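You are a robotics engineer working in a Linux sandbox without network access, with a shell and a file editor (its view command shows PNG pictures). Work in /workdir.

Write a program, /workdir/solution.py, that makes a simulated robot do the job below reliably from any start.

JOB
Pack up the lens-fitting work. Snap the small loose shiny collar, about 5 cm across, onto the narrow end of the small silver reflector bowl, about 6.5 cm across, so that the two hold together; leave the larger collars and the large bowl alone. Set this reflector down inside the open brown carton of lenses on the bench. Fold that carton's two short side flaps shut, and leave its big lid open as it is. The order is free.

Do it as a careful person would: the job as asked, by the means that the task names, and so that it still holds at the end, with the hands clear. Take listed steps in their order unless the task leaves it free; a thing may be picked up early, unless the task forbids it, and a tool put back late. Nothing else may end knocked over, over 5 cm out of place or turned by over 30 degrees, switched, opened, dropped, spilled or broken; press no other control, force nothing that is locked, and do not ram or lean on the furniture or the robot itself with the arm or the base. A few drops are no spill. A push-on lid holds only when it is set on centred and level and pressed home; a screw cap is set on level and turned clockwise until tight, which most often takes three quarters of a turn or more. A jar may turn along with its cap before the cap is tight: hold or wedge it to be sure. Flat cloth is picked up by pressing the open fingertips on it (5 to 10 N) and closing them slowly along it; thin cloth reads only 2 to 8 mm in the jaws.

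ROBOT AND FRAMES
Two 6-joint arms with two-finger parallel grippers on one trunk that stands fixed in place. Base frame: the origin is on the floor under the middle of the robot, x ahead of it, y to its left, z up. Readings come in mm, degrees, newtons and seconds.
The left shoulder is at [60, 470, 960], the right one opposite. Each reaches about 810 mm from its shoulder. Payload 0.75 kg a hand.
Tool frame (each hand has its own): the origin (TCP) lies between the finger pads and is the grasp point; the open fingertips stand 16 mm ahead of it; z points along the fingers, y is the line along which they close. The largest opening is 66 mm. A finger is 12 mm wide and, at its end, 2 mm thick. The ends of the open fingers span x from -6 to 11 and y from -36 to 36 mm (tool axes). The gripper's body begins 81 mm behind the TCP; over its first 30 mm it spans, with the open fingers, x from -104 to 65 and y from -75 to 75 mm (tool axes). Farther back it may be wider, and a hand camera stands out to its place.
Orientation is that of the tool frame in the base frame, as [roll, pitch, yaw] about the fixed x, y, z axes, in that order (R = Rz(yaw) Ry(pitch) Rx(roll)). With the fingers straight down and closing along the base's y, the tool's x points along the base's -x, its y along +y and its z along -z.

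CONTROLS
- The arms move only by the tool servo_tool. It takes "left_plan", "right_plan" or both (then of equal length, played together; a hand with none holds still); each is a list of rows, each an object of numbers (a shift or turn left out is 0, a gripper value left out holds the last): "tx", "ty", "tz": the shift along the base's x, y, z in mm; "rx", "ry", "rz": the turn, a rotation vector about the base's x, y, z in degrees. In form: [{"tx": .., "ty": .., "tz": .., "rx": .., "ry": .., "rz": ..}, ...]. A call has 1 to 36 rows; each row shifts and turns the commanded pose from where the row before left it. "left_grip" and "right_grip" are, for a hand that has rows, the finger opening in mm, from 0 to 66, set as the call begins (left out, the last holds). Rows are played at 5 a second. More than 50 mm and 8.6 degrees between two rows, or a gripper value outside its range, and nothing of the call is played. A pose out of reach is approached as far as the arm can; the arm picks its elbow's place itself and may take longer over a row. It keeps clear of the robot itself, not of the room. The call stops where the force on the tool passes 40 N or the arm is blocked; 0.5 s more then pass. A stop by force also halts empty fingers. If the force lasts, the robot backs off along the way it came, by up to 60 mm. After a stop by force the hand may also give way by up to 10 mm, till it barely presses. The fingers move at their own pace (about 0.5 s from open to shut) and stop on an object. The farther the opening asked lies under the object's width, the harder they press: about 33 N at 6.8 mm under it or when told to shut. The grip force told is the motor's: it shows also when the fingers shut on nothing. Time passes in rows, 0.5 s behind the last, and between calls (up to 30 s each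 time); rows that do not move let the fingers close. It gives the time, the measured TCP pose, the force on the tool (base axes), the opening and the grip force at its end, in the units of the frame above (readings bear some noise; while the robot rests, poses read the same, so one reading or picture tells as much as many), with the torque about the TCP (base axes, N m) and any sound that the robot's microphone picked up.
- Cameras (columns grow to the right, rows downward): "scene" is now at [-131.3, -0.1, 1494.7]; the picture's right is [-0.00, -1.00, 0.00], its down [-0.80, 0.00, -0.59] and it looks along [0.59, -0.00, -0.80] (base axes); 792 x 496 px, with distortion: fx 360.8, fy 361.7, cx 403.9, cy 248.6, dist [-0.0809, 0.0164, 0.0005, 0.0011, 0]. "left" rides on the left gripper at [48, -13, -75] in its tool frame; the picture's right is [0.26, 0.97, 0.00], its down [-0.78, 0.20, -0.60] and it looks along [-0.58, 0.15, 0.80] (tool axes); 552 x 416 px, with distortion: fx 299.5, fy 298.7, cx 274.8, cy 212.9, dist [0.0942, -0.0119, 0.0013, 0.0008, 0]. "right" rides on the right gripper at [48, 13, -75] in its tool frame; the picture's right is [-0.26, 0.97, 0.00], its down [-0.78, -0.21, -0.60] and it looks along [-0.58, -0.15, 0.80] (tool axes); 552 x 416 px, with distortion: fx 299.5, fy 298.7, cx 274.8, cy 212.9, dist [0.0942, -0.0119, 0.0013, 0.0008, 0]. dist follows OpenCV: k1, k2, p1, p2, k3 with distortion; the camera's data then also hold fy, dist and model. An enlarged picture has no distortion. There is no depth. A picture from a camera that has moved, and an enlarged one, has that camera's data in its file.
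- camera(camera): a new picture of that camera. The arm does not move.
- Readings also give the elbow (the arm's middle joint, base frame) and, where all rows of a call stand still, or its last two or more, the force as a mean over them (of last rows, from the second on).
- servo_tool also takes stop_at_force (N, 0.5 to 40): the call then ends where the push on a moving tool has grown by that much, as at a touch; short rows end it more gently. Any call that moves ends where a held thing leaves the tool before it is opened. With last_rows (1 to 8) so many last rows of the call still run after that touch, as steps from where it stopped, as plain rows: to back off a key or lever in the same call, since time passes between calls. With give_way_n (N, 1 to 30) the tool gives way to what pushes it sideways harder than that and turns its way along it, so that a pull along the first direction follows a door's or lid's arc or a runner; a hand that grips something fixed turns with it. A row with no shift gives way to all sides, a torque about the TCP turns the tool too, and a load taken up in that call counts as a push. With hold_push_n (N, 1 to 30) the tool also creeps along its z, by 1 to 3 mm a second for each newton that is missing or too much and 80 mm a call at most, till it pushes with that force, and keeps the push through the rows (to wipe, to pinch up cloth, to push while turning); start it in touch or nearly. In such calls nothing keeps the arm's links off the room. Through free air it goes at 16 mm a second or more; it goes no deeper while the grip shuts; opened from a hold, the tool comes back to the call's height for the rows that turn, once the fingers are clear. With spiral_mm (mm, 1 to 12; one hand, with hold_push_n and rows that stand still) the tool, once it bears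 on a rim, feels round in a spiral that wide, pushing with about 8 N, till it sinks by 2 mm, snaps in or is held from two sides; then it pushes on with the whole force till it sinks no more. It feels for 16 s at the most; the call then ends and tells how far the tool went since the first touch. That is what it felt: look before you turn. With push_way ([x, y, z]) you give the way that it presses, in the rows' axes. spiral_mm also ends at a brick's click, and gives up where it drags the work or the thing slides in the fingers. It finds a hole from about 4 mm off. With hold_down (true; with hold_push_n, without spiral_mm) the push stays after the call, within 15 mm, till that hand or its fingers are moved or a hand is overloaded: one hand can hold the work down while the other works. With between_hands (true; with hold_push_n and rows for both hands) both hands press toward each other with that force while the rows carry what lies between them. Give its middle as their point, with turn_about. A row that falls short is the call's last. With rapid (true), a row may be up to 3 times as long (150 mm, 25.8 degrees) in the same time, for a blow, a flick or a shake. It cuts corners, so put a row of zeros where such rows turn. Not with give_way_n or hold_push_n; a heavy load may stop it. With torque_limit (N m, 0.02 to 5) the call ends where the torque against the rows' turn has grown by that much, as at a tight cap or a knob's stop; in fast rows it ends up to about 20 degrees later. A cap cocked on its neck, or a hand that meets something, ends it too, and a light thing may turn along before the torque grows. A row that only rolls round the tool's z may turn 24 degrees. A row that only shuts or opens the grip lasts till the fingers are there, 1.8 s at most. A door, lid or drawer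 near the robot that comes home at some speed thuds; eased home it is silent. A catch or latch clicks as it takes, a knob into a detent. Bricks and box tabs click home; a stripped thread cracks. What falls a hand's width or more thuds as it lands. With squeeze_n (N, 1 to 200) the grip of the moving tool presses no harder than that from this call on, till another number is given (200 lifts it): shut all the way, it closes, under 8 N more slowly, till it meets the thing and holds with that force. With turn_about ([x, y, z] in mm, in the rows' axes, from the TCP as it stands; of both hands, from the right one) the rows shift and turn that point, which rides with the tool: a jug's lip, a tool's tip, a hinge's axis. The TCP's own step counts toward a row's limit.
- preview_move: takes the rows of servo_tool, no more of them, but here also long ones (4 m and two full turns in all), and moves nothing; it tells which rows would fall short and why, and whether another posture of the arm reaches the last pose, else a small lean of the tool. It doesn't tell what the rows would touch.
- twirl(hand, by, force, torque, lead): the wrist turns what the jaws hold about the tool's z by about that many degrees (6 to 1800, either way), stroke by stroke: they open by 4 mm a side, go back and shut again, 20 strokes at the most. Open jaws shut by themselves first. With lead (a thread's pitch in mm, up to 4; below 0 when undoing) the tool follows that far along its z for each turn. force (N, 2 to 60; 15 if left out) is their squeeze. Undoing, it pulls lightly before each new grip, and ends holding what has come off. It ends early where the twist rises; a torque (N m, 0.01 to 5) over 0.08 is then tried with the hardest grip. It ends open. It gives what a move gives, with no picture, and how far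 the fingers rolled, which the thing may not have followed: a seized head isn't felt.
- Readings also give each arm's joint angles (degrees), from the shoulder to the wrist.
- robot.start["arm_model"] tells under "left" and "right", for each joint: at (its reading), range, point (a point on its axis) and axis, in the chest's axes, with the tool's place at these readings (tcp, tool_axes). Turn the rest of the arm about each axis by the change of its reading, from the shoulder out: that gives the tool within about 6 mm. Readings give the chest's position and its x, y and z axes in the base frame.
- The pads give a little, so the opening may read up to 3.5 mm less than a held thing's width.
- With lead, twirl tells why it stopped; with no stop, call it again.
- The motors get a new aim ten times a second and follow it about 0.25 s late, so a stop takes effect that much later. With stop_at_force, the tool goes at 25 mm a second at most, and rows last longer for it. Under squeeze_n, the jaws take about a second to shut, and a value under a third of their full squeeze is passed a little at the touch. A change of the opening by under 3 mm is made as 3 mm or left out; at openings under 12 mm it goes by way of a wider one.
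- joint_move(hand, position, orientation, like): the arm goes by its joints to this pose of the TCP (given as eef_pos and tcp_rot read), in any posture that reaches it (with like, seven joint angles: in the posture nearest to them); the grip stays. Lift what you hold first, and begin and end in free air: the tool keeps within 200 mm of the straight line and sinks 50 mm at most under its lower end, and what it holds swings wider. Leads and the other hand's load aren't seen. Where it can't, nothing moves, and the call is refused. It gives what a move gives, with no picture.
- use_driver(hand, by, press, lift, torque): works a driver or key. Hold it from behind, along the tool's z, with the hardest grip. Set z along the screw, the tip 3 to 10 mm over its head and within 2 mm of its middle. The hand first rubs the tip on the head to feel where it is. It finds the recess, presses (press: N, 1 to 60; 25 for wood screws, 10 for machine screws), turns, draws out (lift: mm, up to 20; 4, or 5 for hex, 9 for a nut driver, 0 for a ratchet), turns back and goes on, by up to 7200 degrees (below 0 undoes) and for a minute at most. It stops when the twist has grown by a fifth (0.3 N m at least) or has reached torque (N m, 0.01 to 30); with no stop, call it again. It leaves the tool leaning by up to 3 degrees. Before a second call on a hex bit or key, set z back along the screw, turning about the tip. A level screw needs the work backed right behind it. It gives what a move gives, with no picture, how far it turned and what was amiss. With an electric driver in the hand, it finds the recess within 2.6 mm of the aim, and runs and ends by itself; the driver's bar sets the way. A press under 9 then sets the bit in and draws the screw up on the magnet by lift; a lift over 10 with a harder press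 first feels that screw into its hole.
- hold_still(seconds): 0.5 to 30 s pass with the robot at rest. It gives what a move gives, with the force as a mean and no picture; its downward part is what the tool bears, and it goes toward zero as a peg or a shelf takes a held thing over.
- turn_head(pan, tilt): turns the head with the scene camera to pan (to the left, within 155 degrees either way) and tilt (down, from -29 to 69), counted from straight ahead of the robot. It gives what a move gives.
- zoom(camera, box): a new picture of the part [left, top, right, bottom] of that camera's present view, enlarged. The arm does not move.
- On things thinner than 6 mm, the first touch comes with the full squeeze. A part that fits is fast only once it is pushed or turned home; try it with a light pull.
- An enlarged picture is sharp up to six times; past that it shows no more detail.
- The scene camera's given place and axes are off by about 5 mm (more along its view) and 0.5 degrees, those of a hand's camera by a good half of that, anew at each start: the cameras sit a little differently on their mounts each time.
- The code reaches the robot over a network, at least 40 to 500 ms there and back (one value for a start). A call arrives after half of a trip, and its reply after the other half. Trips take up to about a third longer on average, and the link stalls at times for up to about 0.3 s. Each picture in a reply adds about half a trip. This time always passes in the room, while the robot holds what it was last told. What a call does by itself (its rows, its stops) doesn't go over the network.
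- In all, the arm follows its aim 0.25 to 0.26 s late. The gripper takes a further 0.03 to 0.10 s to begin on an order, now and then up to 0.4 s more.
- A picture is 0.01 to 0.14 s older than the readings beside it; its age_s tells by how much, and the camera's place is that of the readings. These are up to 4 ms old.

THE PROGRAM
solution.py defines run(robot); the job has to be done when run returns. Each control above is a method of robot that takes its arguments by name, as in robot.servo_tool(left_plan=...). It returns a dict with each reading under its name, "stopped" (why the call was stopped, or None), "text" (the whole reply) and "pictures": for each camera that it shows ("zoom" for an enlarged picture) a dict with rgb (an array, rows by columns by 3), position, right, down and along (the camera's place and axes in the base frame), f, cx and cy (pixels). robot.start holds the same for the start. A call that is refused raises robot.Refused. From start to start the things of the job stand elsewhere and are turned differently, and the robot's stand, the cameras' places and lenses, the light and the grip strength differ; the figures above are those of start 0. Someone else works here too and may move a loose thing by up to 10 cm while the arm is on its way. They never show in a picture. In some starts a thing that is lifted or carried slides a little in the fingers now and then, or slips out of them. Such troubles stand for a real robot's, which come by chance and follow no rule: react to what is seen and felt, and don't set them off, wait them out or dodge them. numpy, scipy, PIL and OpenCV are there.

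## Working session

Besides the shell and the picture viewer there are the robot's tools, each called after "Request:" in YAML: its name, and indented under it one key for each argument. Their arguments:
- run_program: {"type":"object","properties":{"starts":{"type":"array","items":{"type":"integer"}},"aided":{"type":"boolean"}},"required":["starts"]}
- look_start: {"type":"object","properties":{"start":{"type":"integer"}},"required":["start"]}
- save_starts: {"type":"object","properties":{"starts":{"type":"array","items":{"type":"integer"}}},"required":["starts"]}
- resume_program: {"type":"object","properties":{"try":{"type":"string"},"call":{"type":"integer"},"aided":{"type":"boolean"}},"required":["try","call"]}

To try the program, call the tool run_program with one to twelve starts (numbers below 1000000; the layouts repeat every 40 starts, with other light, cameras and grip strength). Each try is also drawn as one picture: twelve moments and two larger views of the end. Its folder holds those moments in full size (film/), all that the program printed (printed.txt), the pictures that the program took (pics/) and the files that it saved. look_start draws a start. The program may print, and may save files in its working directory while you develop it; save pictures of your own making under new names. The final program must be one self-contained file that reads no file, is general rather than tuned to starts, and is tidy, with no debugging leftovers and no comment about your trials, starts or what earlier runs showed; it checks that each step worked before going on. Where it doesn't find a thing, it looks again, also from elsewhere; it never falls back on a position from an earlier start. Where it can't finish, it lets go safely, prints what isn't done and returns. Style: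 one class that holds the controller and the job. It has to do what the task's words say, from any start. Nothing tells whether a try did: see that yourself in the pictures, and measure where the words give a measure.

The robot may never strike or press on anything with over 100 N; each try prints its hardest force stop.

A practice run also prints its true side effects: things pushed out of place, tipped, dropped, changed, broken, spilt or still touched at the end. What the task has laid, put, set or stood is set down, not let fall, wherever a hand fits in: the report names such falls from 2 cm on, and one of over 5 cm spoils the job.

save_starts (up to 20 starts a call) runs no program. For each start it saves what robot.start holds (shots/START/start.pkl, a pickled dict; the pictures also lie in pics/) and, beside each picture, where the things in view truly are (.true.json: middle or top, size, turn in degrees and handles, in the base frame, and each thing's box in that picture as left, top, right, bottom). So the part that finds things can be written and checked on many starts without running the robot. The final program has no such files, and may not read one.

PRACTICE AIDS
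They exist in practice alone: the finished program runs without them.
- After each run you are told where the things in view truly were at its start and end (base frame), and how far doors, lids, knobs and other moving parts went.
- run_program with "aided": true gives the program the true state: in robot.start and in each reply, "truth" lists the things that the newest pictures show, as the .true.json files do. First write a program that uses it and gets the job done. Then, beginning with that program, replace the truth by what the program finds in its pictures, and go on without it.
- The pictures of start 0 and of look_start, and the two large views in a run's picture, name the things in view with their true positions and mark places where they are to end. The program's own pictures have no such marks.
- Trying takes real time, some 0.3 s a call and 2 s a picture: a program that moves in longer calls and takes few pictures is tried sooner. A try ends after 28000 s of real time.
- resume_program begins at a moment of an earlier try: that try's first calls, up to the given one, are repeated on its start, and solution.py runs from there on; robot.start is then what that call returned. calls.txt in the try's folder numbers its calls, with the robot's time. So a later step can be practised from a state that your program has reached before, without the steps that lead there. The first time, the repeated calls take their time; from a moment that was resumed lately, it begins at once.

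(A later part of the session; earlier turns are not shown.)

```bash
cd /workdir && ls && wc -l vis.py job.py dev.py && cat runs/025_start25/log.txt | head -80
```

```text
armfit.py
base.py
big.py
camerr.py
contents.py
core.py
dev.py
ed.py
exp1.py
exp10.py
exp11.py
exp12.py
exp2.py
exp3.py
exp4.py
exp5.py
exp6.py
exp7.py
exp8.py
exp9.py
feas.py
geo.py
geo2.py
good1.py
good2.py
job.py
job_v1.py
lag.py
lag2.py
lag3.py
mont.py
pics
runs
shots
show.py
slid.py
slips.py
sm.py
solution.py
start0
t1.py
t2.py
t3.py
t4.py
t5.py
t6.py
tab.py
td.py
tips.py
tips2.py
tr.py
tv.py
v
vis.py
vis_old.py
vis_v1.py
  251 vis.py
  704 job.py
   62 dev.py
 1017 total
#8 carton [468.5 -67.4 881.5] -10.2 {1: 195.0, -1: 195.0} 0.88 | l [193.4] r [196.1]
#10 1 spot collar [470.8 261.5 759.4] [-0. -0.] 0.67 | collar [[460.0, 260.0, 774.0], -90.0, 0]
#17 mount [ 1.1 -0.1 -0.4] 0.89
#18 2 look collar [460.2 263.4 759.7] [ 1.9 -0.3] 0.80 | collar [[460.0, 260.0, 774.0], -90.0, 0]
#23 3 spot collar [470.6 261.6 759.5] [ 0. -0.] 0.68 | collar [[460.0, 260.0, 774.0], -90.0, 0]
#24 carton [458.3 -67.9 881.5] -10.2 {1: 195.0, -1: 195.0} 0.88 | l [193.4] r [196.1]
27 tip [ -42.9 -276.2   76.7] r [196.1] [428.0, -255.0, 870.0] [462.0, -68.0, 820.0]
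29 tip [ -39.  -275.   -43.8] r [196.1] [428.0, -255.0, 870.0] [462.0, -68.0, 820.0]
31 tip [ -32.9 -212.   -44. ] r [196.4] [434.0, -236.0, 870.0] [462.0, -68.0, 820.0]
33 tip [ -34.9 -209.4  -44.2] r [196.5] [433.0, -234.0, 870.0] [462.0, -68.0, 820.0]
35 tip [ -38.3 -207.6  -16.3] r [177.3] [431.0, -232.0, 884.0] [462.0, -68.0, 820.0]
37 tip [ -40.3 -209.9    4.7] r [165.5] [432.0, -230.0, 893.0] [462.0, -68.0, 820.0]
39 tip [ -35.1 -209.    25.1] r [152.8] [432.0, -227.0, 902.0] [462.0, -68.0, 820.0]
41 tip [ -35.9 -195.5   42.7] r [137.7] [433.0, -221.0, 911.0] [462.0, -68.0, 820.0]
43 tip [ -36.5 -179.8   53.6] r [124.3] [435.0, -213.0, 917.0] [467.0, -43.0, 820.0]
45 tip [ -36.1 -160.3   61.1] r [108.8] [437.0, -203.0, 922.0] [467.0, -43.0, 820.0]
47 tip [ -35.8 -138.8   65.6] r [92.7] [439.0, -192.0, 924.0] [467.0, -43.0, 820.0]
49 tip [ -35.  -117.9   51.2] r [73.3] [441.0, -177.0, 922.0] [467.0, -43.0, 820.0]
51 tip [ -35.2 -101.2   40. ] r [53.7] [444.0, -165.0, 916.0] [467.0, -43.0, 820.0]
53 tip [-34.4 -90.2  21.5] r [26.9] [446.0, -152.0, 901.0] [467.0, -43.0, 820.0]
1.4 1.0 2.8 2.5 3.3 2.7 2.8   #61 heard thud
2.5 0.3 0.1 0.2 0.4 #70 carton [462.8 -43.4 881.5] -10.6 {1: 195.0, -1: 0.0} 0.94 | l [194.7] r [-0.0]
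```

```bash
cd /workdir && cat job.py
```

```text
SHOULDER = {'left': np.array([60.0, 470.0, 960.0]), 'right': np.array([60.0, -470.0, 960.0])}
SIDE = {'left': 1, 'right': -1}
UPPER_ARM, FOREARM, WRIST_TO_TCP = 306.0, 300.0, 200.0
JOINT_PLAY = np.radians([2.2, 0.8])     # what friction swallows when shoulder or elbow reverse
FINGERTIP = np.array([3.0, 0.0, 16.0])  # tool frame
PAD = np.array([3.0, 0.0, 9.0])
OPEN = 66.0
LEANS = range(0, 46, 5)
FLAP_SHUT = 8.0
SPOILED_STEPS = 10
HAND_SHAPE = np.vstack(
    [[(x * half, y * (OPEN / 2 + thick), z) for x in (-1, 0, 1) for y in (-1, 1)]
     for z, half, thick in zip(np.linspace(16, -44, 7), np.linspace(7, 27, 7), np.linspace(3, 27, 7))]
    + [grid([-34, 0, 34], [-75, -50, 0, 50, 75], [-81, -111]).reshape(-1, 3)]
    + [[(x, y, z) for x, z in ((54, -62), (65, -73), (-92, -97), (-104, -125)) for y in (-23, 23)]])


def tool(heading, lean=0.0):
    """Fingers down, leaning toward the heading, with the hand's camera on the underside."""
    return Rot.from_euler('ZY', [heading, 180 - lean], degrees=True)


def heading_of(rot):
    across = rot.apply([0, 1, 0])
    return np.degrees(np.arctan2(-across[0], across[1]))


def bearing(hand, point):
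    return np.degrees(np.arctan2(*(point - SHOULDER[hand])[1::-1]))


def off_line(heading, line):
    return (heading - line + 90) % 180 - 90


def posture(hand, pos, rot):
    """The upper arm's lift and the elbow's bend, the elbow's place and the wrist's, for a pose of the tool."""
    wrist = pos - rot.apply([0, 0, WRIST_TO_TCP])
    reach = wrist - SHOULDER[hand]
    span = min(np.linalg.norm(reach), UPPER_ARM + FOREARM - 1)
    lift = (np.arctan2(reach[2], np.hypot(*reach[:2]))
            + np.arccos((UPPER_ARM ** 2 + span ** 2 - FOREARM ** 2) / (2 * UPPER_ARM * span)))
    bend = -np.arccos((span ** 2 - UPPER_ARM ** 2 - FOREARM ** 2) / (2 * UPPER_ARM * FOREARM))
    elbow = SHOULDER[hand] + UPPER_ARM * (unit(reach * [1, 1, 0]) * np.cos(lift) + UP * np.sin(lift))
    return np.array([lift, bend]), elbow, wrist


def comfort(hand, pos, rot):
    """Positive where the arm is neither stretched nor cramped and its wrist is well bent."""
    _, elbow, wrist = posture(hand, pos, rot)
    span = np.linalg.norm(wrist - SHOULDER[hand])
    wrist_bend = np.degrees(np.arccos(unit(wrist - elbow) @ rot.apply(UP)))
    twist = abs((heading_of(rot) - bearing(hand, wrist) + 180) % 360 - 180)
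    return min(575 - span, span - 240, 2 * (wrist_bend - 22), 2 * (135 - twist))


def within_reach(hand, pos, rot):
    """The position, drawn in toward the shoulder where the arm would have to stretch for it."""
    reach = pos - rot.apply([0, 0, WRIST_TO_TCP]) - SHOULDER[hand]
    return pos - unit(reach * [1, 1, 0]) * max(np.hypot(*reach[:2]) - np.sqrt(580 ** 2 - reach[2] ** 2), 0)


class Setback(Exception):
    """A step did not work out."""


class Packer:
    """Fits the collar to the bowl with the left hand. The carton's opening is beyond that hand's reach,
    so it stands the reflector on the shut left flap, and the right hand takes it from there."""

    def __init__(self, robot):
        self.robot = robot
        self.state = robot.start
        self.slack = {hand: np.zeros(2) for hand in SIDE}
        self.skew = {hand: LEVEL for hand in SIDE}        # true orientation = skew * reading
        self.shift = {hand: np.zeros(3) for hand in SIDE}  # true position = reading + shift
        self.lens = {hand: self.mounted(hand, robot.start['pictures'][hand]) for hand in SIDE}
        self.calibrated = set()
        self.head, self.head_shift = robot.start['pictures']['scene'], np.zeros(3)
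        self.carton = None
        self.flaps = {1: FLAP_OPEN, -1: FLAP_OPEN}
        self.places = {}
        self.held, self.width, self.origin = {}, 0.0, None
        self.clips, self.clip_votes = 0.0, np.zeros(180)
        self.bench_view = None
        self.registered = self.snapped = self.stowed = False

    # ---- moving

    def reading(self, hand):
        return (np.array(self.state[hand + '_eef_pos'], float),
                Rot.from_euler('xyz', self.state[hand + '_tcp_rot'], degrees=True))

    def pose(self, hand):
        pos, rot = self.reading(hand)
        return pos + self.shift[hand], self.skew[hand] * rot

    def play(self, hand, shift, turn=(0, 0, 0), pace=30.0, rest=1, **options):
        count = min(int(max(np.linalg.norm(shift) / pace, np.linalg.norm(turn) / 7)) + 1, 36 - rest)
        row = dict(zip(('tx', 'ty', 'tz', 'rx', 'ry', 'rz'), (np.r_[shift, turn] / count).tolist()))
        self.state = self.robot.servo_tool(**{hand + '_plan': [row] * count + [{'tx': 0.0}] * rest}, **options)
        lost = 'left the tool' in str(self.state['stopped']) or self.state[hand + '_opening'] < self.width - 10
        if hand in self.held and lost:
            raise Setback('the %s slipped out of the %s hand' % (self.held.pop(hand)[0]['name'], hand))

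    def step(self, hand, pos, rot, pace=30.0):
        """One straight move, with the play of the joints that have to reverse added to it."""
        pos, rot = pos - self.shift[hand], self.skew[hand].inv() * rot
        here, now = self.reading(hand)
        goal, elbow, wrist = posture(hand, pos, rot)
        need = goal - posture(hand, here, now)[0]
        extra = (np.sign(need) * JOINT_PLAY / 2 - self.slack[hand]) * np.minimum(np.abs(need) / np.radians(0.15), 1)
        axis = unit(np.cross(wrist - SHOULDER[hand], UP))
        shift = pos - here + np.cross(axis, extra[0] * (pos - SHOULDER[hand]) + extra[1] * (pos - elbow))
        self.play(hand, shift, (Rot.from_rotvec(axis * extra.sum()) * rot * now.inv()).as_rotvec(degrees=True), pace)
        missed = goal - posture(hand, *self.reading(hand))[0]
        self.slack[hand] = np.clip(self.slack[hand] + extra + missed, -JOINT_PLAY / 2, JOINT_PLAY / 2)
        if self.state['stopped']:
            self.slack[hand][:] = 0

    def move(self, hand, pos, rot, within=2.5, pace=30.0):
        stops = 0
        for _ in range(5):
            self.step(hand, pos, rot, pace)
            stops += bool(self.state['stopped'])
            if stops == 2:
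                raise Setback('something is in the way of the %s hand' % hand)
            here, now = self.pose(hand)
            miss = max(np.linalg.norm(here - pos), 2 * np.degrees((now * rot.inv()).magnitude()))
            if miss < within:
                return
        if miss > within + 12:
            raise Setback('the %s hand could not get to where it was sent' % hand)

    def rise(self, hand, height, pace=15.0):
        here, now = self.pose(hand)
        if here[2] < height - 5:
            self.move(hand, within_reach(hand, np.r_[here[:2], height], now), now, 10, pace)

    def travel(self, hand, pos, rot, height, within=2.5):
        """Go to a pose. Unless it is close by, go up first: to the height, or higher if the carton is in the way."""
        here, now = self.pose(hand)
        if np.linalg.norm((pos - here)[:2]) > 15 or (rot * now.inv()).magnitude() > np.radians(15):
            spin = heading_of(rot) - heading_of(now)
            middle = yawed(180 * (abs(spin) > 180)) * Rot.from_rotvec((rot * now.inv()).as_rotvec() / 2) * now
            legs = [((here + share * (pos - here)) * [1, 1, 0], turn) for share, turn in ((0.25, now), (0.5, middle), (0.75, rot))]
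            height = max(height, pos[2])
            while self.carton and height < 980 and min(self.clearance(at + height * UP, turn, hand) for at, turn in legs) < 25:
                height += 20
            self.rise(hand, height)
            if abs(spin) > 120:
                self.step(hand, legs[1][0] + max(height, self.pose(hand)[0][2]) * UP, middle)
            if height > pos[2] + 8:
                self.move(hand, within_reach(hand, np.r_[pos[:2], height], rot), rot, 8)
        self.move(hand, pos, rot, within, 20)

    def sink(self, hand, start):
        """Send the hand 3 mm lower, along the vertical through the start; gives the part that it did not follow."""
        before = self.pose(hand)[0]
        shift = np.r_[0.6 * (start - before)[:2], -3]
        self.play(hand, shift, pace=1.6, rest=0)
        return before + shift - self.pose(hand)[0]

    def touch_down(self, hand, depth, patience=4):
        """Lower the hand till it no longer follows, which friction cannot fake as it does a force, and ease off."""
        start, lags, sunk = self.pose(hand)[0], [], 0.0
        while sunk < depth:
            lags.append(self.sink(hand, start))
            self.note('td', 3 + lags[-1][2])
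            if self.state['stopped']:
                return True
            sunk = (start - self.pose(hand)[0])[2]
            count = patience if sunk > 4 else patience + 3
            if len(lags) >= count and np.mean(lags[-count:], 0)[2] < -2.2:
                self.play(hand, -np.sum(lags, 0), pace=5)
                return True
        return False

    def fingers(self, hand, opening, squeeze=200):
        self.play(hand, np.zeros(3), rest=6, squeeze_n=squeeze, **{hand + '_grip': float(opening)})
        return self.state[hand + '_opening']

    def release(self, hand):
        self.held.pop(hand, None)
        self.fingers(hand, OPEN)

    def park(self, hand):
        place = np.array([240, 420.0 * SIDE[hand], 1080])
        if np.linalg.norm(self.pose(hand)[0] - place) > 50:
            self.rise(hand, 980, 25)
            self.travel(hand, place, tool(0), 0, 25)

    def at(self, u, v, z):
        """A point given along the carton's depth and length."""
        return self.carton[0] * [1, 1, 0] + self.carton[1].apply([u, v, z])

    def clearance(self, pos, rot, hand=None):
        """The least distance of the hand, and of what it holds, from the carton."""
        points = HAND_SHAPE
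        if hand in self.held:
            _, foot, lie = self.held[hand]
            points = np.vstack([points, foot + lie.apply(grid([-25, 25], [-25, 25], [0]).reshape(-1, 3))])
        u, v, z = self.carton[1].inv().apply(pos + rot.apply(points) - self.carton[0]).T
        inside = np.min([HALF_DEPTH - 2 - np.abs(u), HINGE - FLAP - v, HINGE - 2 + v], 0)
        outside = np.max([u - HALF_DEPTH, -u - HALF_DEPTH + 0.8 * np.minimum(z, 0), np.abs(v) - HINGE], 0)
        aside = np.maximum(inside, outside)
        return np.where(aside > 0, np.hypot(aside, np.maximum(z, 0)), z).min()

    def plan_grip(self, hand, shape, foot, leans=LEANS, line=None, spread=90):
        """The best heading and lean for the hand at a part, within the spread of a line; None if none will do."""
        best, choice = -np.inf, None
        others = [place for name, place in self.places.items() if name != shape['name']]
        for lean in leans:
            for heading in bearing(hand, foot) + np.arange(-120, 121, 4):
                rot = tool(heading, lean)
                pos = self.grip_point(shape, foot, rot)
                off = 0 if line is None else abs(off_line(heading, line))
                low = pos + rot.apply(HAND_SHAPE)
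                low = low[low[:, 2] < BENCH + 45]
                poses = (pos, self.hover_point(shape, foot, rot, 45))
                room = min([min(self.clearance(at, rot) - 15, comfort(hand, at, rot)) for at in poses]
                           + [np.linalg.norm((low - place)[:, :2], axis=1).min(initial=200) - 40 for place in others])
                score = min(room, 15) - lean - 0.2 * off - 0.05 * abs(heading - bearing(hand, foot))
                if room > 0 and off <= spread and score > best:
                    best, choice = score, (heading, lean)
        return choice

    @staticmethod
    def grip_point(shape, foot, rot):
        return foot + shape['pad'] * UP - rot.apply(PAD)

    def hover_point(self, shape, foot, rot, back):
        return self.grip_point(shape, foot, rot) - rot.apply([0, 0, back])

    # ---- seeing

    def mounted(self, hand, pic):
        """A hand camera's data in its tool's frame."""
        pos, rot = self.reading(hand)
        axes = {key: rot.inv().apply(pic[key]) for key in ('right', 'down', 'along')}
        return dict(pic, position=rot.inv().apply(pic['position'] - pos), **axes)

    def camera(self, name):
        """A camera's data, corrected by all that has been learnt about its place."""
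        if name == 'scene':
            return dict(self.head, position=self.head['position'] + self.head_shift)
        lens, (pos, rot) = self.lens[name], self.pose(name)
        axes = {key: rot.apply(lens[key]) for key in ('right', 'down', 'along')}
        return dict(lens, position=pos + rot.apply(lens['position']), **axes)

    def picture(self, name, centre, radius):
        """An undistorted picture of what lies within the radius of a point."""
        camera = self.camera(name)
        size = np.array(camera['rgb'].shape[1::-1])
        half = size * np.clip(radius * camera['f'] / abs((centre - camera['position']) @ camera['along']) / size[1], 0.04, 0.5)
        middle = np.clip(project(camera, centre), half, size - half)
        zoom = self.robot.zoom(camera=name, box=[int(edge) for edge in (*(middle - half), *(middle + half))])['pictures']['zoom']
        return dict(camera, **{key: zoom[key] for key in ('rgb', 'f', 'cx', 'cy')})

    def turn_head(self, pan, tilt):
        self.state = self.robot.turn_head(pan=pan, tilt=tilt)
        self.head = self.robot.camera(camera='scene')['pictures']['scene']

    def find_carton(self):
        """Locate the carton and read its flaps, with both hands parked."""
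        for aim in (None, (8, 50), (-15, 45), (30, 45), (8, 35)):
            if aim is not None:
                self.turn_head(*aim)
                rough = fit_carton(self.picture('scene', self.head['position'] + self.head['along'], 10), self.flaps)[:2]
            elif self.carton is not None:
                rough = self.carton
            else:
                continue
            pic = self.picture('scene', rough[0] - 20 * UP, 190)
            rough = fit_carton(pic, self.flaps, rough)[:2]
            flaps = {side: flap_angle(pic, rough, side) for side in (1, -1)}
            middle, rot, match = fit_carton(pic, flaps, rough)
            self.note('carton', middle, rot, flaps, match)
            if match > 0.6:
                self.carton, self.flaps = (middle, rot), flaps
                return
        raise Setback('the carton was not found')

    def spot(self, camera, shape, centre, span):
        """Where a camera sees a standing part within the span (x, y) of the centre, or None."""
        freedom = (15, 15, 15, 0.01, 0.01, 0.01) if camera == 'scene' else (10, 10, 10, 4, 4, 0.01)
        pic = self.picture(camera, centre, max(span) + 30)
        rough = [fit_part(pic, shape, foot, LEVEL, freedom) for foot in candidates(pic, shape, centre, span, count=5)]
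        for foot, _, match in sorted(rough, key=lambda fit: -fit[2])[:2]:
            close = self.picture(camera, foot + 15 * UP, 50)
            foot, lie, match = fit_part(close, shape, foot, LEVEL, freedom)
            self.note('spot', camera, shape, close, foot, lie, match)
< truncated lines 295-407 >
...rot, 2.5, 8)
        self.move(hand, self.grip_point(shape, seen, rot), rot, 2, 6)
        self.width = self.fingers(hand, 0, shape['squeeze'])
        self.note('width', self.width)
        if not 44 < self.width < 65:
            raise Setback('the fingers missed the %s' % shape['name'])
        pos, now = self.pose(hand)
        self.held[hand] = shape, now.inv().apply(seen - pos) * [1, 0, 1], now.inv()
        self.origin = self.places.pop(shape['name']), heading_of(rot)
        self.rise(hand, pos[2] + 20, 8)
        if not self.see_held(hand):
            raise Setback('the %s does not lie right in the fingers' % shape['name'])

    def carry(self, hand, foot, heading, height, within=2.5):
        """Bring what the hand holds upright to a place, its foot passing at the height."""
        _, offset, lie = self.held[hand]
        rot = Rot.align_vectors([UP], [lie.apply(UP)])[0]
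        rot = yawed(heading - heading_of(rot)) * rot
        pos = foot - rot.apply(offset)
        self.travel(hand, pos, rot, height + pos[2] - foot[2], within)

    def set_down(self, hand, foot, heading, height, doubt=0):
        """Stand what the hand holds at a place. Where the height of what bears it is in doubt, that is felt for."""
        name = self.held[hand][0]['name']
        for _ in range(2):
            self.carry(hand, foot + 10 * UP, heading, height)
            self.see_held(hand)
            seen, lie = self.load(hand)
            if np.linalg.norm(seen - foot - 10 * UP) < 5 and lie.apply(UP)[2] > np.cos(np.radians(4)):
                break
        if not self.touch_down(hand, seen[2] - foot[2] + doubt - 1.5) and doubt:
            raise Setback('nothing bore the %s where it was to stand' % name)
        self.places[name], (pos, rot) = self.load(hand)[0], self.pose(hand)
        self.note('stood', self.places[name])
        self.release(hand)
        self.move(hand, pos - rot.apply([0, 0, 20]) + 20 * UP, rot, 10, 8)

    def let_go(self):
        """Put back what a hand holds and open both."""
        for hand in SIDE:
            if hand in self.held:
                foot, heading = self.origin
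                self.set_down(hand, foot, heading, foot[2] + 45, 0 if foot[2] < BENCH + 5 else 15)
            if self.state[hand + '_opening'] < OPEN - 1:
                self.release(hand)

    def handiness(self, foot):
        """Positive where the left hand can work upright."""
        span = np.linalg.norm((foot - SHOULDER['left'])[:2])
        return min(540 - span, span - 320, self.carton[1].inv().apply(foot - self.carton[0])[1] - HINGE - 125)

    def free_spot(self, near):
        """A bare piece of bench close to a point, where the left hand can work upright."""
        pic = self.bench_view
        edges = np.hypot(*np.gradient(np.log(blurred(pic, grey(pic), near, 1.5) + 10))) > 0.04
        area = grid(np.arange(-60, 61, 3), np.arange(-60, 61, 3), [0]).reshape(-1, 3)
        area = area[np.linalg.norm(area, axis=1) < 60]

        def cost(spot):
            clutter = np.nan_to_num(sample(pic, edges.astype(float), spot + area), nan=1).mean()
            return 1e4 * clutter + 5 * max(60 - self.handiness(spot), 0) + np.linalg.norm(spot - near)

        spots = self.at(0, 0, BENCH) + grid(np.arange(0, 161, 10), np.arange(280, 561, 10), [0]).reshape(-1, 3)
        spots = [spot for spot in spots if self.handiness(spot) > 12]
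        if not spots:
            raise Setback('there is no room to work within reach')
        return min(spots, key=cost)

    # ---- the job

    def register_head(self):
        """Let head and left hand look at the collar, to bring the head's view into the arms' frame."""
        foot = self.places['collar']
        rot = tool(*(self.plan_grip('left', COLLAR, foot) or (bearing('left', foot), 40)))
        self.travel('left', self.hover_point(COLLAR, foot, rot, 50), rot, 960, 5)
        felt = self.look('left', COLLAR, foot)
        self.park('left')
        seen = self.spot('scene', COLLAR, foot, (3, 3))
        if seen is None:
            raise Setback('the collar has been moved')
        self.head_shift += felt - seen
        self.registered = True

    def fold(self, hand):
        """Lift a flap from below with the shut fingers laid flat, follow its arc and press it lightly home."""
        side = SIDE[hand]
        heading = self.carton[1].as_euler('xyz', degrees=True)[2] + (-12 if side > 0 else 90)

        def stance(angle, radius):
            rot = tool(heading, np.interp(angle, [0, 180], [40, 78]))
            tip = self.at(-38, side * (HINGE - radius * np.cos(np.radians(angle))), RIM + radius * np.sin(np.radians(angle)))
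            return tip - rot.apply(FINGERTIP), rot

        self.fingers(hand, 0, 5)
        start = min(self.flaps[side] + 25, 216)
        behind, rot = stance(start, 74)
        self.travel(hand, behind - yawed(heading).apply([65 * (start > 150), 0, 0]), rot, 1000 if start < 170 else 970, 5)
        self.move(hand, behind, rot, 5, 15)
        for angle in np.linspace(start, 22, int(start / 20) + 1)[1:]:
            self.step(hand, *stance(angle, 62), 10)
        self.touch_down(hand, 35, 5)
        self.park(hand)
        self.find_carton()
        if self.flaps[side] > FLAP_SHUT:
            raise Setback('the %s flap is not shut' % hand)

    def bring_near(self, shape):
        """Move a part to where the left hand can work on it upright, with its clips in line with the arm.
        The bowl's sloping wall gives a poor hold, so it is taken by its clips where the hand can get at them."""
        name = shape['name']
        spot = self.free_spot(self.places[name])
        grip = self.approach_bowl(BOWL_BY_CLIPS, range(0, 31, 5), 90, 5) if shape is BOWL else None
        if grip:
            shape = BOWL_BY_CLIPS
        else:
            grip = self.plan_grip('left', shape, self.places[name], line=self.clips if shape is REFLECTOR else None)
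        if grip is None:
            raise Setback('the %s is out of reach' % name)
        path = np.linspace(self.places[name], spot, 20)
        self.pick('left', shape, path[0], tool(*grip))
        line = grip[0] + bearing('left', spot) - self.clips
        heading = (self.plan_grip('left', shape, spot, [grip[1]], line) or grip)[0]
        self.note('bring', shape['pad'], grip, heading, spot)
        free = all(np.linalg.norm(path - place, axis=1).min() > 85 for place in self.places.values())
        self.set_down('left', spot, heading, BENCH + (20 if free else 45))
        self.clips += heading - grip[0]

    def line_up(self, bowl):
        """Lower the held collar beside the bowl's clips and slide it in between them, steering by the picture."""
        across = yawed(self.clips).apply([0, 1, 0])
        for aside, height, within in ((16, 36, 2), (16, 30, 1.5), (7, 29.5, 2.5), (0, 29, 0.7)):
            for _ in range(8):
                bowl, foot = self.see_pair(bowl)
                error = bowl + aside * across + height * UP - foot
                self.note('   err', aside, height, yawed(-self.clips).apply(error))
                if max(np.linalg.norm(error[:2]), abs(error[2]) / 2) < within:
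                    break
                pos, rot = self.pose('left')
                self.step('left', pos + error, rot, 4)
            else:
                raise Setback('the collar could not be centred over the bowl')
        return bowl

    def see_pair(self, bowl):
        """The places of the bowl and of the collar held over it, from one picture."""
        pic = self.picture('left', bowl + 30 * UP, 48)
        if not self.see_held('left', pic):
            raise Setback('the collar does not lie right in the fingers')
        freedom, cover = (4, 4, 0.02, 0.01, 0.01, 0.01), self.cover('left')
        fits = [fit_part(pic, BOWL, bowl, LEVEL, freedom, cover)]
        if fits[0][2] < 0.6:
            fits += [fit_part(pic, BOWL, guess, LEVEL, freedom, cover)
                     for guess in candidates(pic, BOWL, bowl, (18, 18), cover=cover)]
        bowl, _, match = max(fits, key=lambda fit: fit[2])
        self.note('steer', 'left', BOWL, pic, bowl, LEVEL, match)
        if match < 0.5:
            raise Setback('the bowl has been moved')
        return bowl, self.load('left')[0]

    def press_home(self):
        """Push the collar straight down till it is heard to snap, or as hard as the arm will, and ease off."""
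        start, rot = self.pose('left')
        self.step('left', start - 2 * UP, rot, 2)
        lag = np.zeros(3)
        while 'snap' not in str(self.state.get('heard')) and lag[2] > -50:
            lag += self.sink('left', start)
            self.note('   press', self.pose('left')[0] - start, self.state['left_contact_force'])
            if self.state['stopped']:
                return
        self.play('left', -lag, pace=5)

    def bowl_follows(self):
        """Lift the collar a little and see whether the bowl hangs on it."""
        self.rise('left', self.pose('left')[0][2] + 18, 5)
        pic = self.picture('left', self.load('left')[0], 58)
        self.see_held('left', pic)
        foot, lie = self.load('left')
        match = fit_part(pic, BOWL, foot - lie.apply(SEAT * UP), lie, (2, 2, 1, 1, 1, 0.01), self.cover('left'))[2]
        self.note('pull', match)
        return match > 0.5

    def assemble(self):
        bowl, collar = self.survey(BOWL), self.survey(COLLAR)
        if self.plan_grip('left', COLLAR, collar, [0]) is None:
            return self.bring_near(COLLAR)
        grip = self.approach_bowl(BOWL, [0], 0, 15) if self.handiness(bowl) > 0 else None
        if grip is None:
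            return self.bring_near(BOWL)
        bowl, heading = self.places['bowl'], grip[0]
        reach = self.plan_grip('left', COLLAR, collar, [0], heading) or (bearing('left', collar), 0)
        self.note('assemble', heading, reach)
        at_bowl = self.skew['left'], self.shift['left']
        self.pick('left', COLLAR, collar, tool(*reach))
        self.skew['left'], self.shift['left'] = at_bowl
        self.carry('left', bowl + yawed(self.clips).apply([0, 16, 48]), heading, BENCH + 48)
        for _ in range(3):
            bowl = self.line_up(bowl)
            self.press_home()
            if self.bowl_follows():
                _, foot, lie = self.held['left']
                self.held['left'] = REFLECTOR, foot - lie.apply(SEAT * UP), lie
                self.snapped, self.places, self.origin = True, {}, (bowl, heading)
                return self.set_down('left', bowl, heading, 0)
        raise Setback('the collar did not snap on')

    def hand_over(self):
        """Stand the reflector on the shut left flap, turned so that both hands' fingers miss its clips."""
        foot, shelf = self.survey(REFLECTOR), self.at(-15, HINGE - FLAP + 32, RIM + 1)
        left, right = self.plan_grip('left', REFLECTOR, shelf), self.plan_grip('right', REFLECTOR, shelf)
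        if not (left and right):
            raise Setback('the flap is out of reach')
        offset = off_line(left[0], right[0]) / 2
        grip = self.plan_grip('left', REFLECTOR, foot, [left[1]], self.clips + offset, 15)
        self.note('plan', left, right, offset, grip)
        if grip is None:
            return self.bring_near(REFLECTOR)
        self.pick('left', REFLECTOR, foot, tool(*grip))
        self.set_down('left', shelf, left[0], RIM + 25, 15)
        self.clips = left[0] - off_line(grip[0], self.clips)

    def stow(self, foot):
        """Take the reflector off the flap with the right hand and stand it on the lenses."""
        grip = self.plan_grip('right', REFLECTOR, foot, line=self.clips, spread=50) or self.plan_grip('right', REFLECTOR, foot)
        if grip is None:
            raise Setback('the reflector is out of the right hand\'s reach')
        rot, lean = tool(*grip), grip[1]
        self.travel('right', self.hover_point(REFLECTOR, foot, rot, 50), rot, 1000, 4)
        self.shift['right'] = self.shift['right'] + foot - self.look('right', REFLECTOR, foot)
        self.pick('right', REFLECTOR, foot, rot)
        options = [(self.at(u, v, BENCH + 28), heading) for u in range(-20, 31, 5) for v in range(-60, -9, 10)
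                   for heading in range(-40, 141, 10)]

        def merit(option):
            rot = tool(option[1], lean)
            pos = self.grip_point(REFLECTOR, option[0], rot)
            return min(self.clearance(pos, rot, 'right'), comfort('right', pos, rot))

        spot, heading = max(options, key=merit)
        self.note('stow', self.carton[1].inv().apply(spot - self.carton[0]), heading, lean, merit((spot, heading)))
        self.set_down('right', spot + 18 * UP, heading, RIM + 25, 50)
        foot = self.places['reflector']
        pic = self.picture('right', foot + 25 * UP, 60)
        foot, lie, match = fit_loose(pic, REFLECTOR, foot, LEVEL, 15, self.cover('right'))
        self.note('look', 'right', REFLECTOR, pic, foot, lie, match)
        self.stowed = True

    def advance(self):
        """Look at how things stand and take the next step. True when nothing is left to do."""
        self.let_go()
        self.park('left')
        self.park('right')
        self.find_carton()
        shelf = self.at(0, HINGE - FLAP / 2, RIM + 1)
        if not (self.registered or self.snapped) and self.spot('scene', COLLAR, self.at(60, 360, BENCH), (220, 220)) is not None:
            self.register_head()
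        elif self.snapped and not self.stowed and self.spot('scene', REFLECTOR, shelf, (60, 50)) is not None:
            self.stow(self.places['reflector'])
        elif self.flaps[1] > FLAP_SHUT:
            self.fold('left')
        elif not self.snapped:
            self.assemble()
        elif not self.stowed:
            self.hand_over()
        elif self.flaps[-1] > FLAP_SHUT:
            self.fold('right')
        else:
            return True
        return False

    def give_up(self):
        """Leave nothing in the hands, draw them back and say what is left to do."""
        for hand in SIDE:
            try:
                if hand in self.held:
                    self.touch_down(hand, 200)
                self.release(hand)
                self.park(hand)
            except (Setback, self.robot.Refused) as setback:
                print('Setback:', setback)
        steps = {'snap the collar onto the bowl': self.snapped, 'set the reflector in the carton': self.stowed,
                 'shut the left flap': self.flaps[1] <= FLAP_SHUT, 'shut the right flap': self.flaps[-1] <= FLAP_SHUT}
        print('Not done:', '; '.join(step for step, done in steps.items() if not done))

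    def note(self, *args):
        pass

    def run(self):
        setbacks = 0
        for _ in range(40):
            try:
                if self.advance():
                    return
            except (Setback, self.robot.Refused) as setback:
                print('Setback:', setback)
                setbacks += 1
                if setbacks == SPOILED_STEPS:
                    break
        self.give_up()
```

```bash
cd /workdir && sed -n 290,412p job.py
```

```text
        rough = [fit_part(pic, shape, foot, LEVEL, freedom) for foot in candidates(pic, shape, centre, span, count=5)]
        for foot, _, match in sorted(rough, key=lambda fit: -fit[2])[:2]:
            close = self.picture(camera, foot + 15 * UP, 50)
            foot, lie, match = fit_part(close, shape, foot, LEVEL, freedom)
            self.note('spot', camera, shape, close, foot, lie, match)
            if match > 0.45:
                if shape is BOWL:
                    self.clip_votes[:] = 0
                    self.see_clips(close, foot, lie)
                ray = foot - close['position']
                self.places[shape['name']] = foot + ray * (centre[2] - foot[2]) / ray[2]
                return foot
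        return None

    def see_clips(self, pic, foot, lie):
        self.clip_votes += clip_evidence(pic, foot, lie)
        self.clips = float(np.argmax(self.clip_votes))
        self.note('clips', self.clips)

    def survey(self, shape):
        """Find a part on the bench: with the head, and failing that with the left hand's camera."""
        self.bench_view = self.picture('scene', self.at(60, 380, BENCH), 220)
        for u, v in ((60, 360), (200, 100), (60, 640)):
            if self.spot('scene', shape, self.at(u, v, BENCH), (220, 220)) is not None:
                return self.places[shape['name']]
        for u, v in ((130, 250), (0, 280), (130, 450)):
            middle = self.at(u, v, BENCH)
            rot = tool(bearing('left', middle), 25)
            self.travel('left', middle - rot.apply([-60, 0, 200]), rot, 0, 20)
            if self.spot('left', shape, middle, (120, 120)) is not None:
                return self.places[shape['name']]
        raise Setback('the %s was not found' % shape['name'])

    def calibrate(self, hand):
        """Correct the place of a hand's camera by its view of the open fingertips."""
        if hand not in self.calibrated and self.state[hand + '_opening'] > OPEN - 0.5:
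            pos, rot = self.pose(hand)
            error, match = mount_error(self.picture(hand, pos + rot.apply(FINGERTIP), 40), pos, rot)
            self.note('mount', rot.inv().apply(error), match)
            if match > 0.75:
                self.lens[hand]['position'] = self.lens[hand]['position'] - rot.inv().apply(error)
                self.calibrated.add(hand)

    def cover(self, hand):
        """Discs that hide the view of a hand's camera: its fingers and what they hold."""
        pos, rot = self.pose(hand)
        half = self.state[hand + '_opening'] / 2
        cover = [(pos + rot.apply([2, side * (half + radius / 2), z]), radius)
                 for side in (1, -1) for z, radius in ((14, 6), (7, 8), (0, 10), (-10, 14), (-20, 17))]
        if hand in self.held:
            cover += [(centre, radius + 1.5) for centre, radius in discs(self.held[hand][0], *self.load(hand))]
        return cover

    def look(self, hand, shape, foot):
        """Locate a standing part with a hand's camera. As the part's height is known and it stands level,
        this also tells how the hand truly lies."""
        self.calibrate(hand)
        pic, cover = self.picture(hand, foot + 15 * UP, 58), self.cover(hand)
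        guesses = candidates(pic, shape, foot, (27, 27), (-10, 0, 10), cover=cover)
        seen, lie, match = max((fit_part(pic, shape, guess, LEVEL, (10, 10, 15, 5, 5, 0.01), cover) for guess in guesses),
                               key=lambda fit: fit[2])
        self.note('look', hand, shape, pic, seen, lie, match)
        if match < 0.4:
            raise Setback('the %s is not where it was seen' % shape['name'])
        if shape['name'] == 'bowl':
            self.see_clips(pic, seen, lie)
        pos = self.pose(hand)[0]
        seen = pos + lie.inv().apply(seen - pos)
        self.skew[hand] = lie.inv() * self.skew[hand]
        self.shift[hand] = self.shift[hand] + (foot[2] - seen[2]) * UP
        self.places[shape['name']] = np.r_[seen[:2], foot[2]]
        return self.places[shape['name']]

    def load(self, hand):
        """The foot and the turn of the part that a hand holds."""
        (pos, rot), (_, foot, lie) = self.pose(hand), self.held[hand]
        return pos + rot.apply(foot), rot * lie

    def see_held(self, hand, pic=None):
        """Measure anew how a part lies in the fingers. False if it cannot be made out."""
        shape, (pos, rot), (foot, lie) = self.held[hand][0], self.pose(hand), self.load(hand)
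        pic = pic or self.picture(hand, foot + lie.apply([0, 0, 20]), 50)
        foot, lie, match = fit_loose(pic, shape, foot, lie, 12)
        self.note('held', hand, shape, pic, foot, lie, match)
        if match > 0.4:
            self.held[hand] = shape, rot.inv().apply(foot - pos), rot.inv() * lie
        return match > 0.4

    # ---- handling

    def approach(self, hand, shape, foot, rot):
        """Hover over a part and locate it."""
        for _ in range(4):
            self.travel(hand, self.hover_point(shape, foot, rot, 45), rot, foot[2] + 95, 4)
            seen = self.look(hand, shape, foot)
            moved, foot = np.linalg.norm(seen - foot), seen
            if moved < 8 and np.degrees((self.pose(hand)[1] * rot.inv()).magnitude()) < 3:
                break
        return foot

    def approach_bowl(self, shape, leans, turn, spread):
        """Hover over the bowl, headed at that turn from its clips; gives the hand's heading and lean, or None."""
        for _ in range(3):
            grip = self.plan_grip('left', shape, self.places['bowl'], leans, self.clips + turn, spread)
            if grip is None:
                break
            self.approach('left', shape, self.places['bowl'], tool(*grip))
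            if abs(off_line(grip[0], self.clips + turn)) <= spread + 5:
                return grip
        return None

    def pick(self, hand, shape, foot, rot):
        foot = self.approach(hand, shape, foot, rot)
        self.move(hand, self.hover_point(shape, foot, rot, 26), rot, 2.5, 10)
        seen = self.look(hand, shape, foot)
        if np.linalg.norm(seen - foot) > 12:
            raise Setback('the %s has been moved' % shape['name'])
        self.move(hand, self.hover_point(shape, seen, rot, 15), rot, 2.5, 8)
        self.move(hand, self.grip_point(shape, seen, rot), rot, 2, 6)
        self.width = self.fingers(hand, 0, shape['squeeze'])
        self.note('width', self.width)
        if not 44 < self.width < 65:
            raise Setback('the fingers missed the %s' % shape['name'])
```

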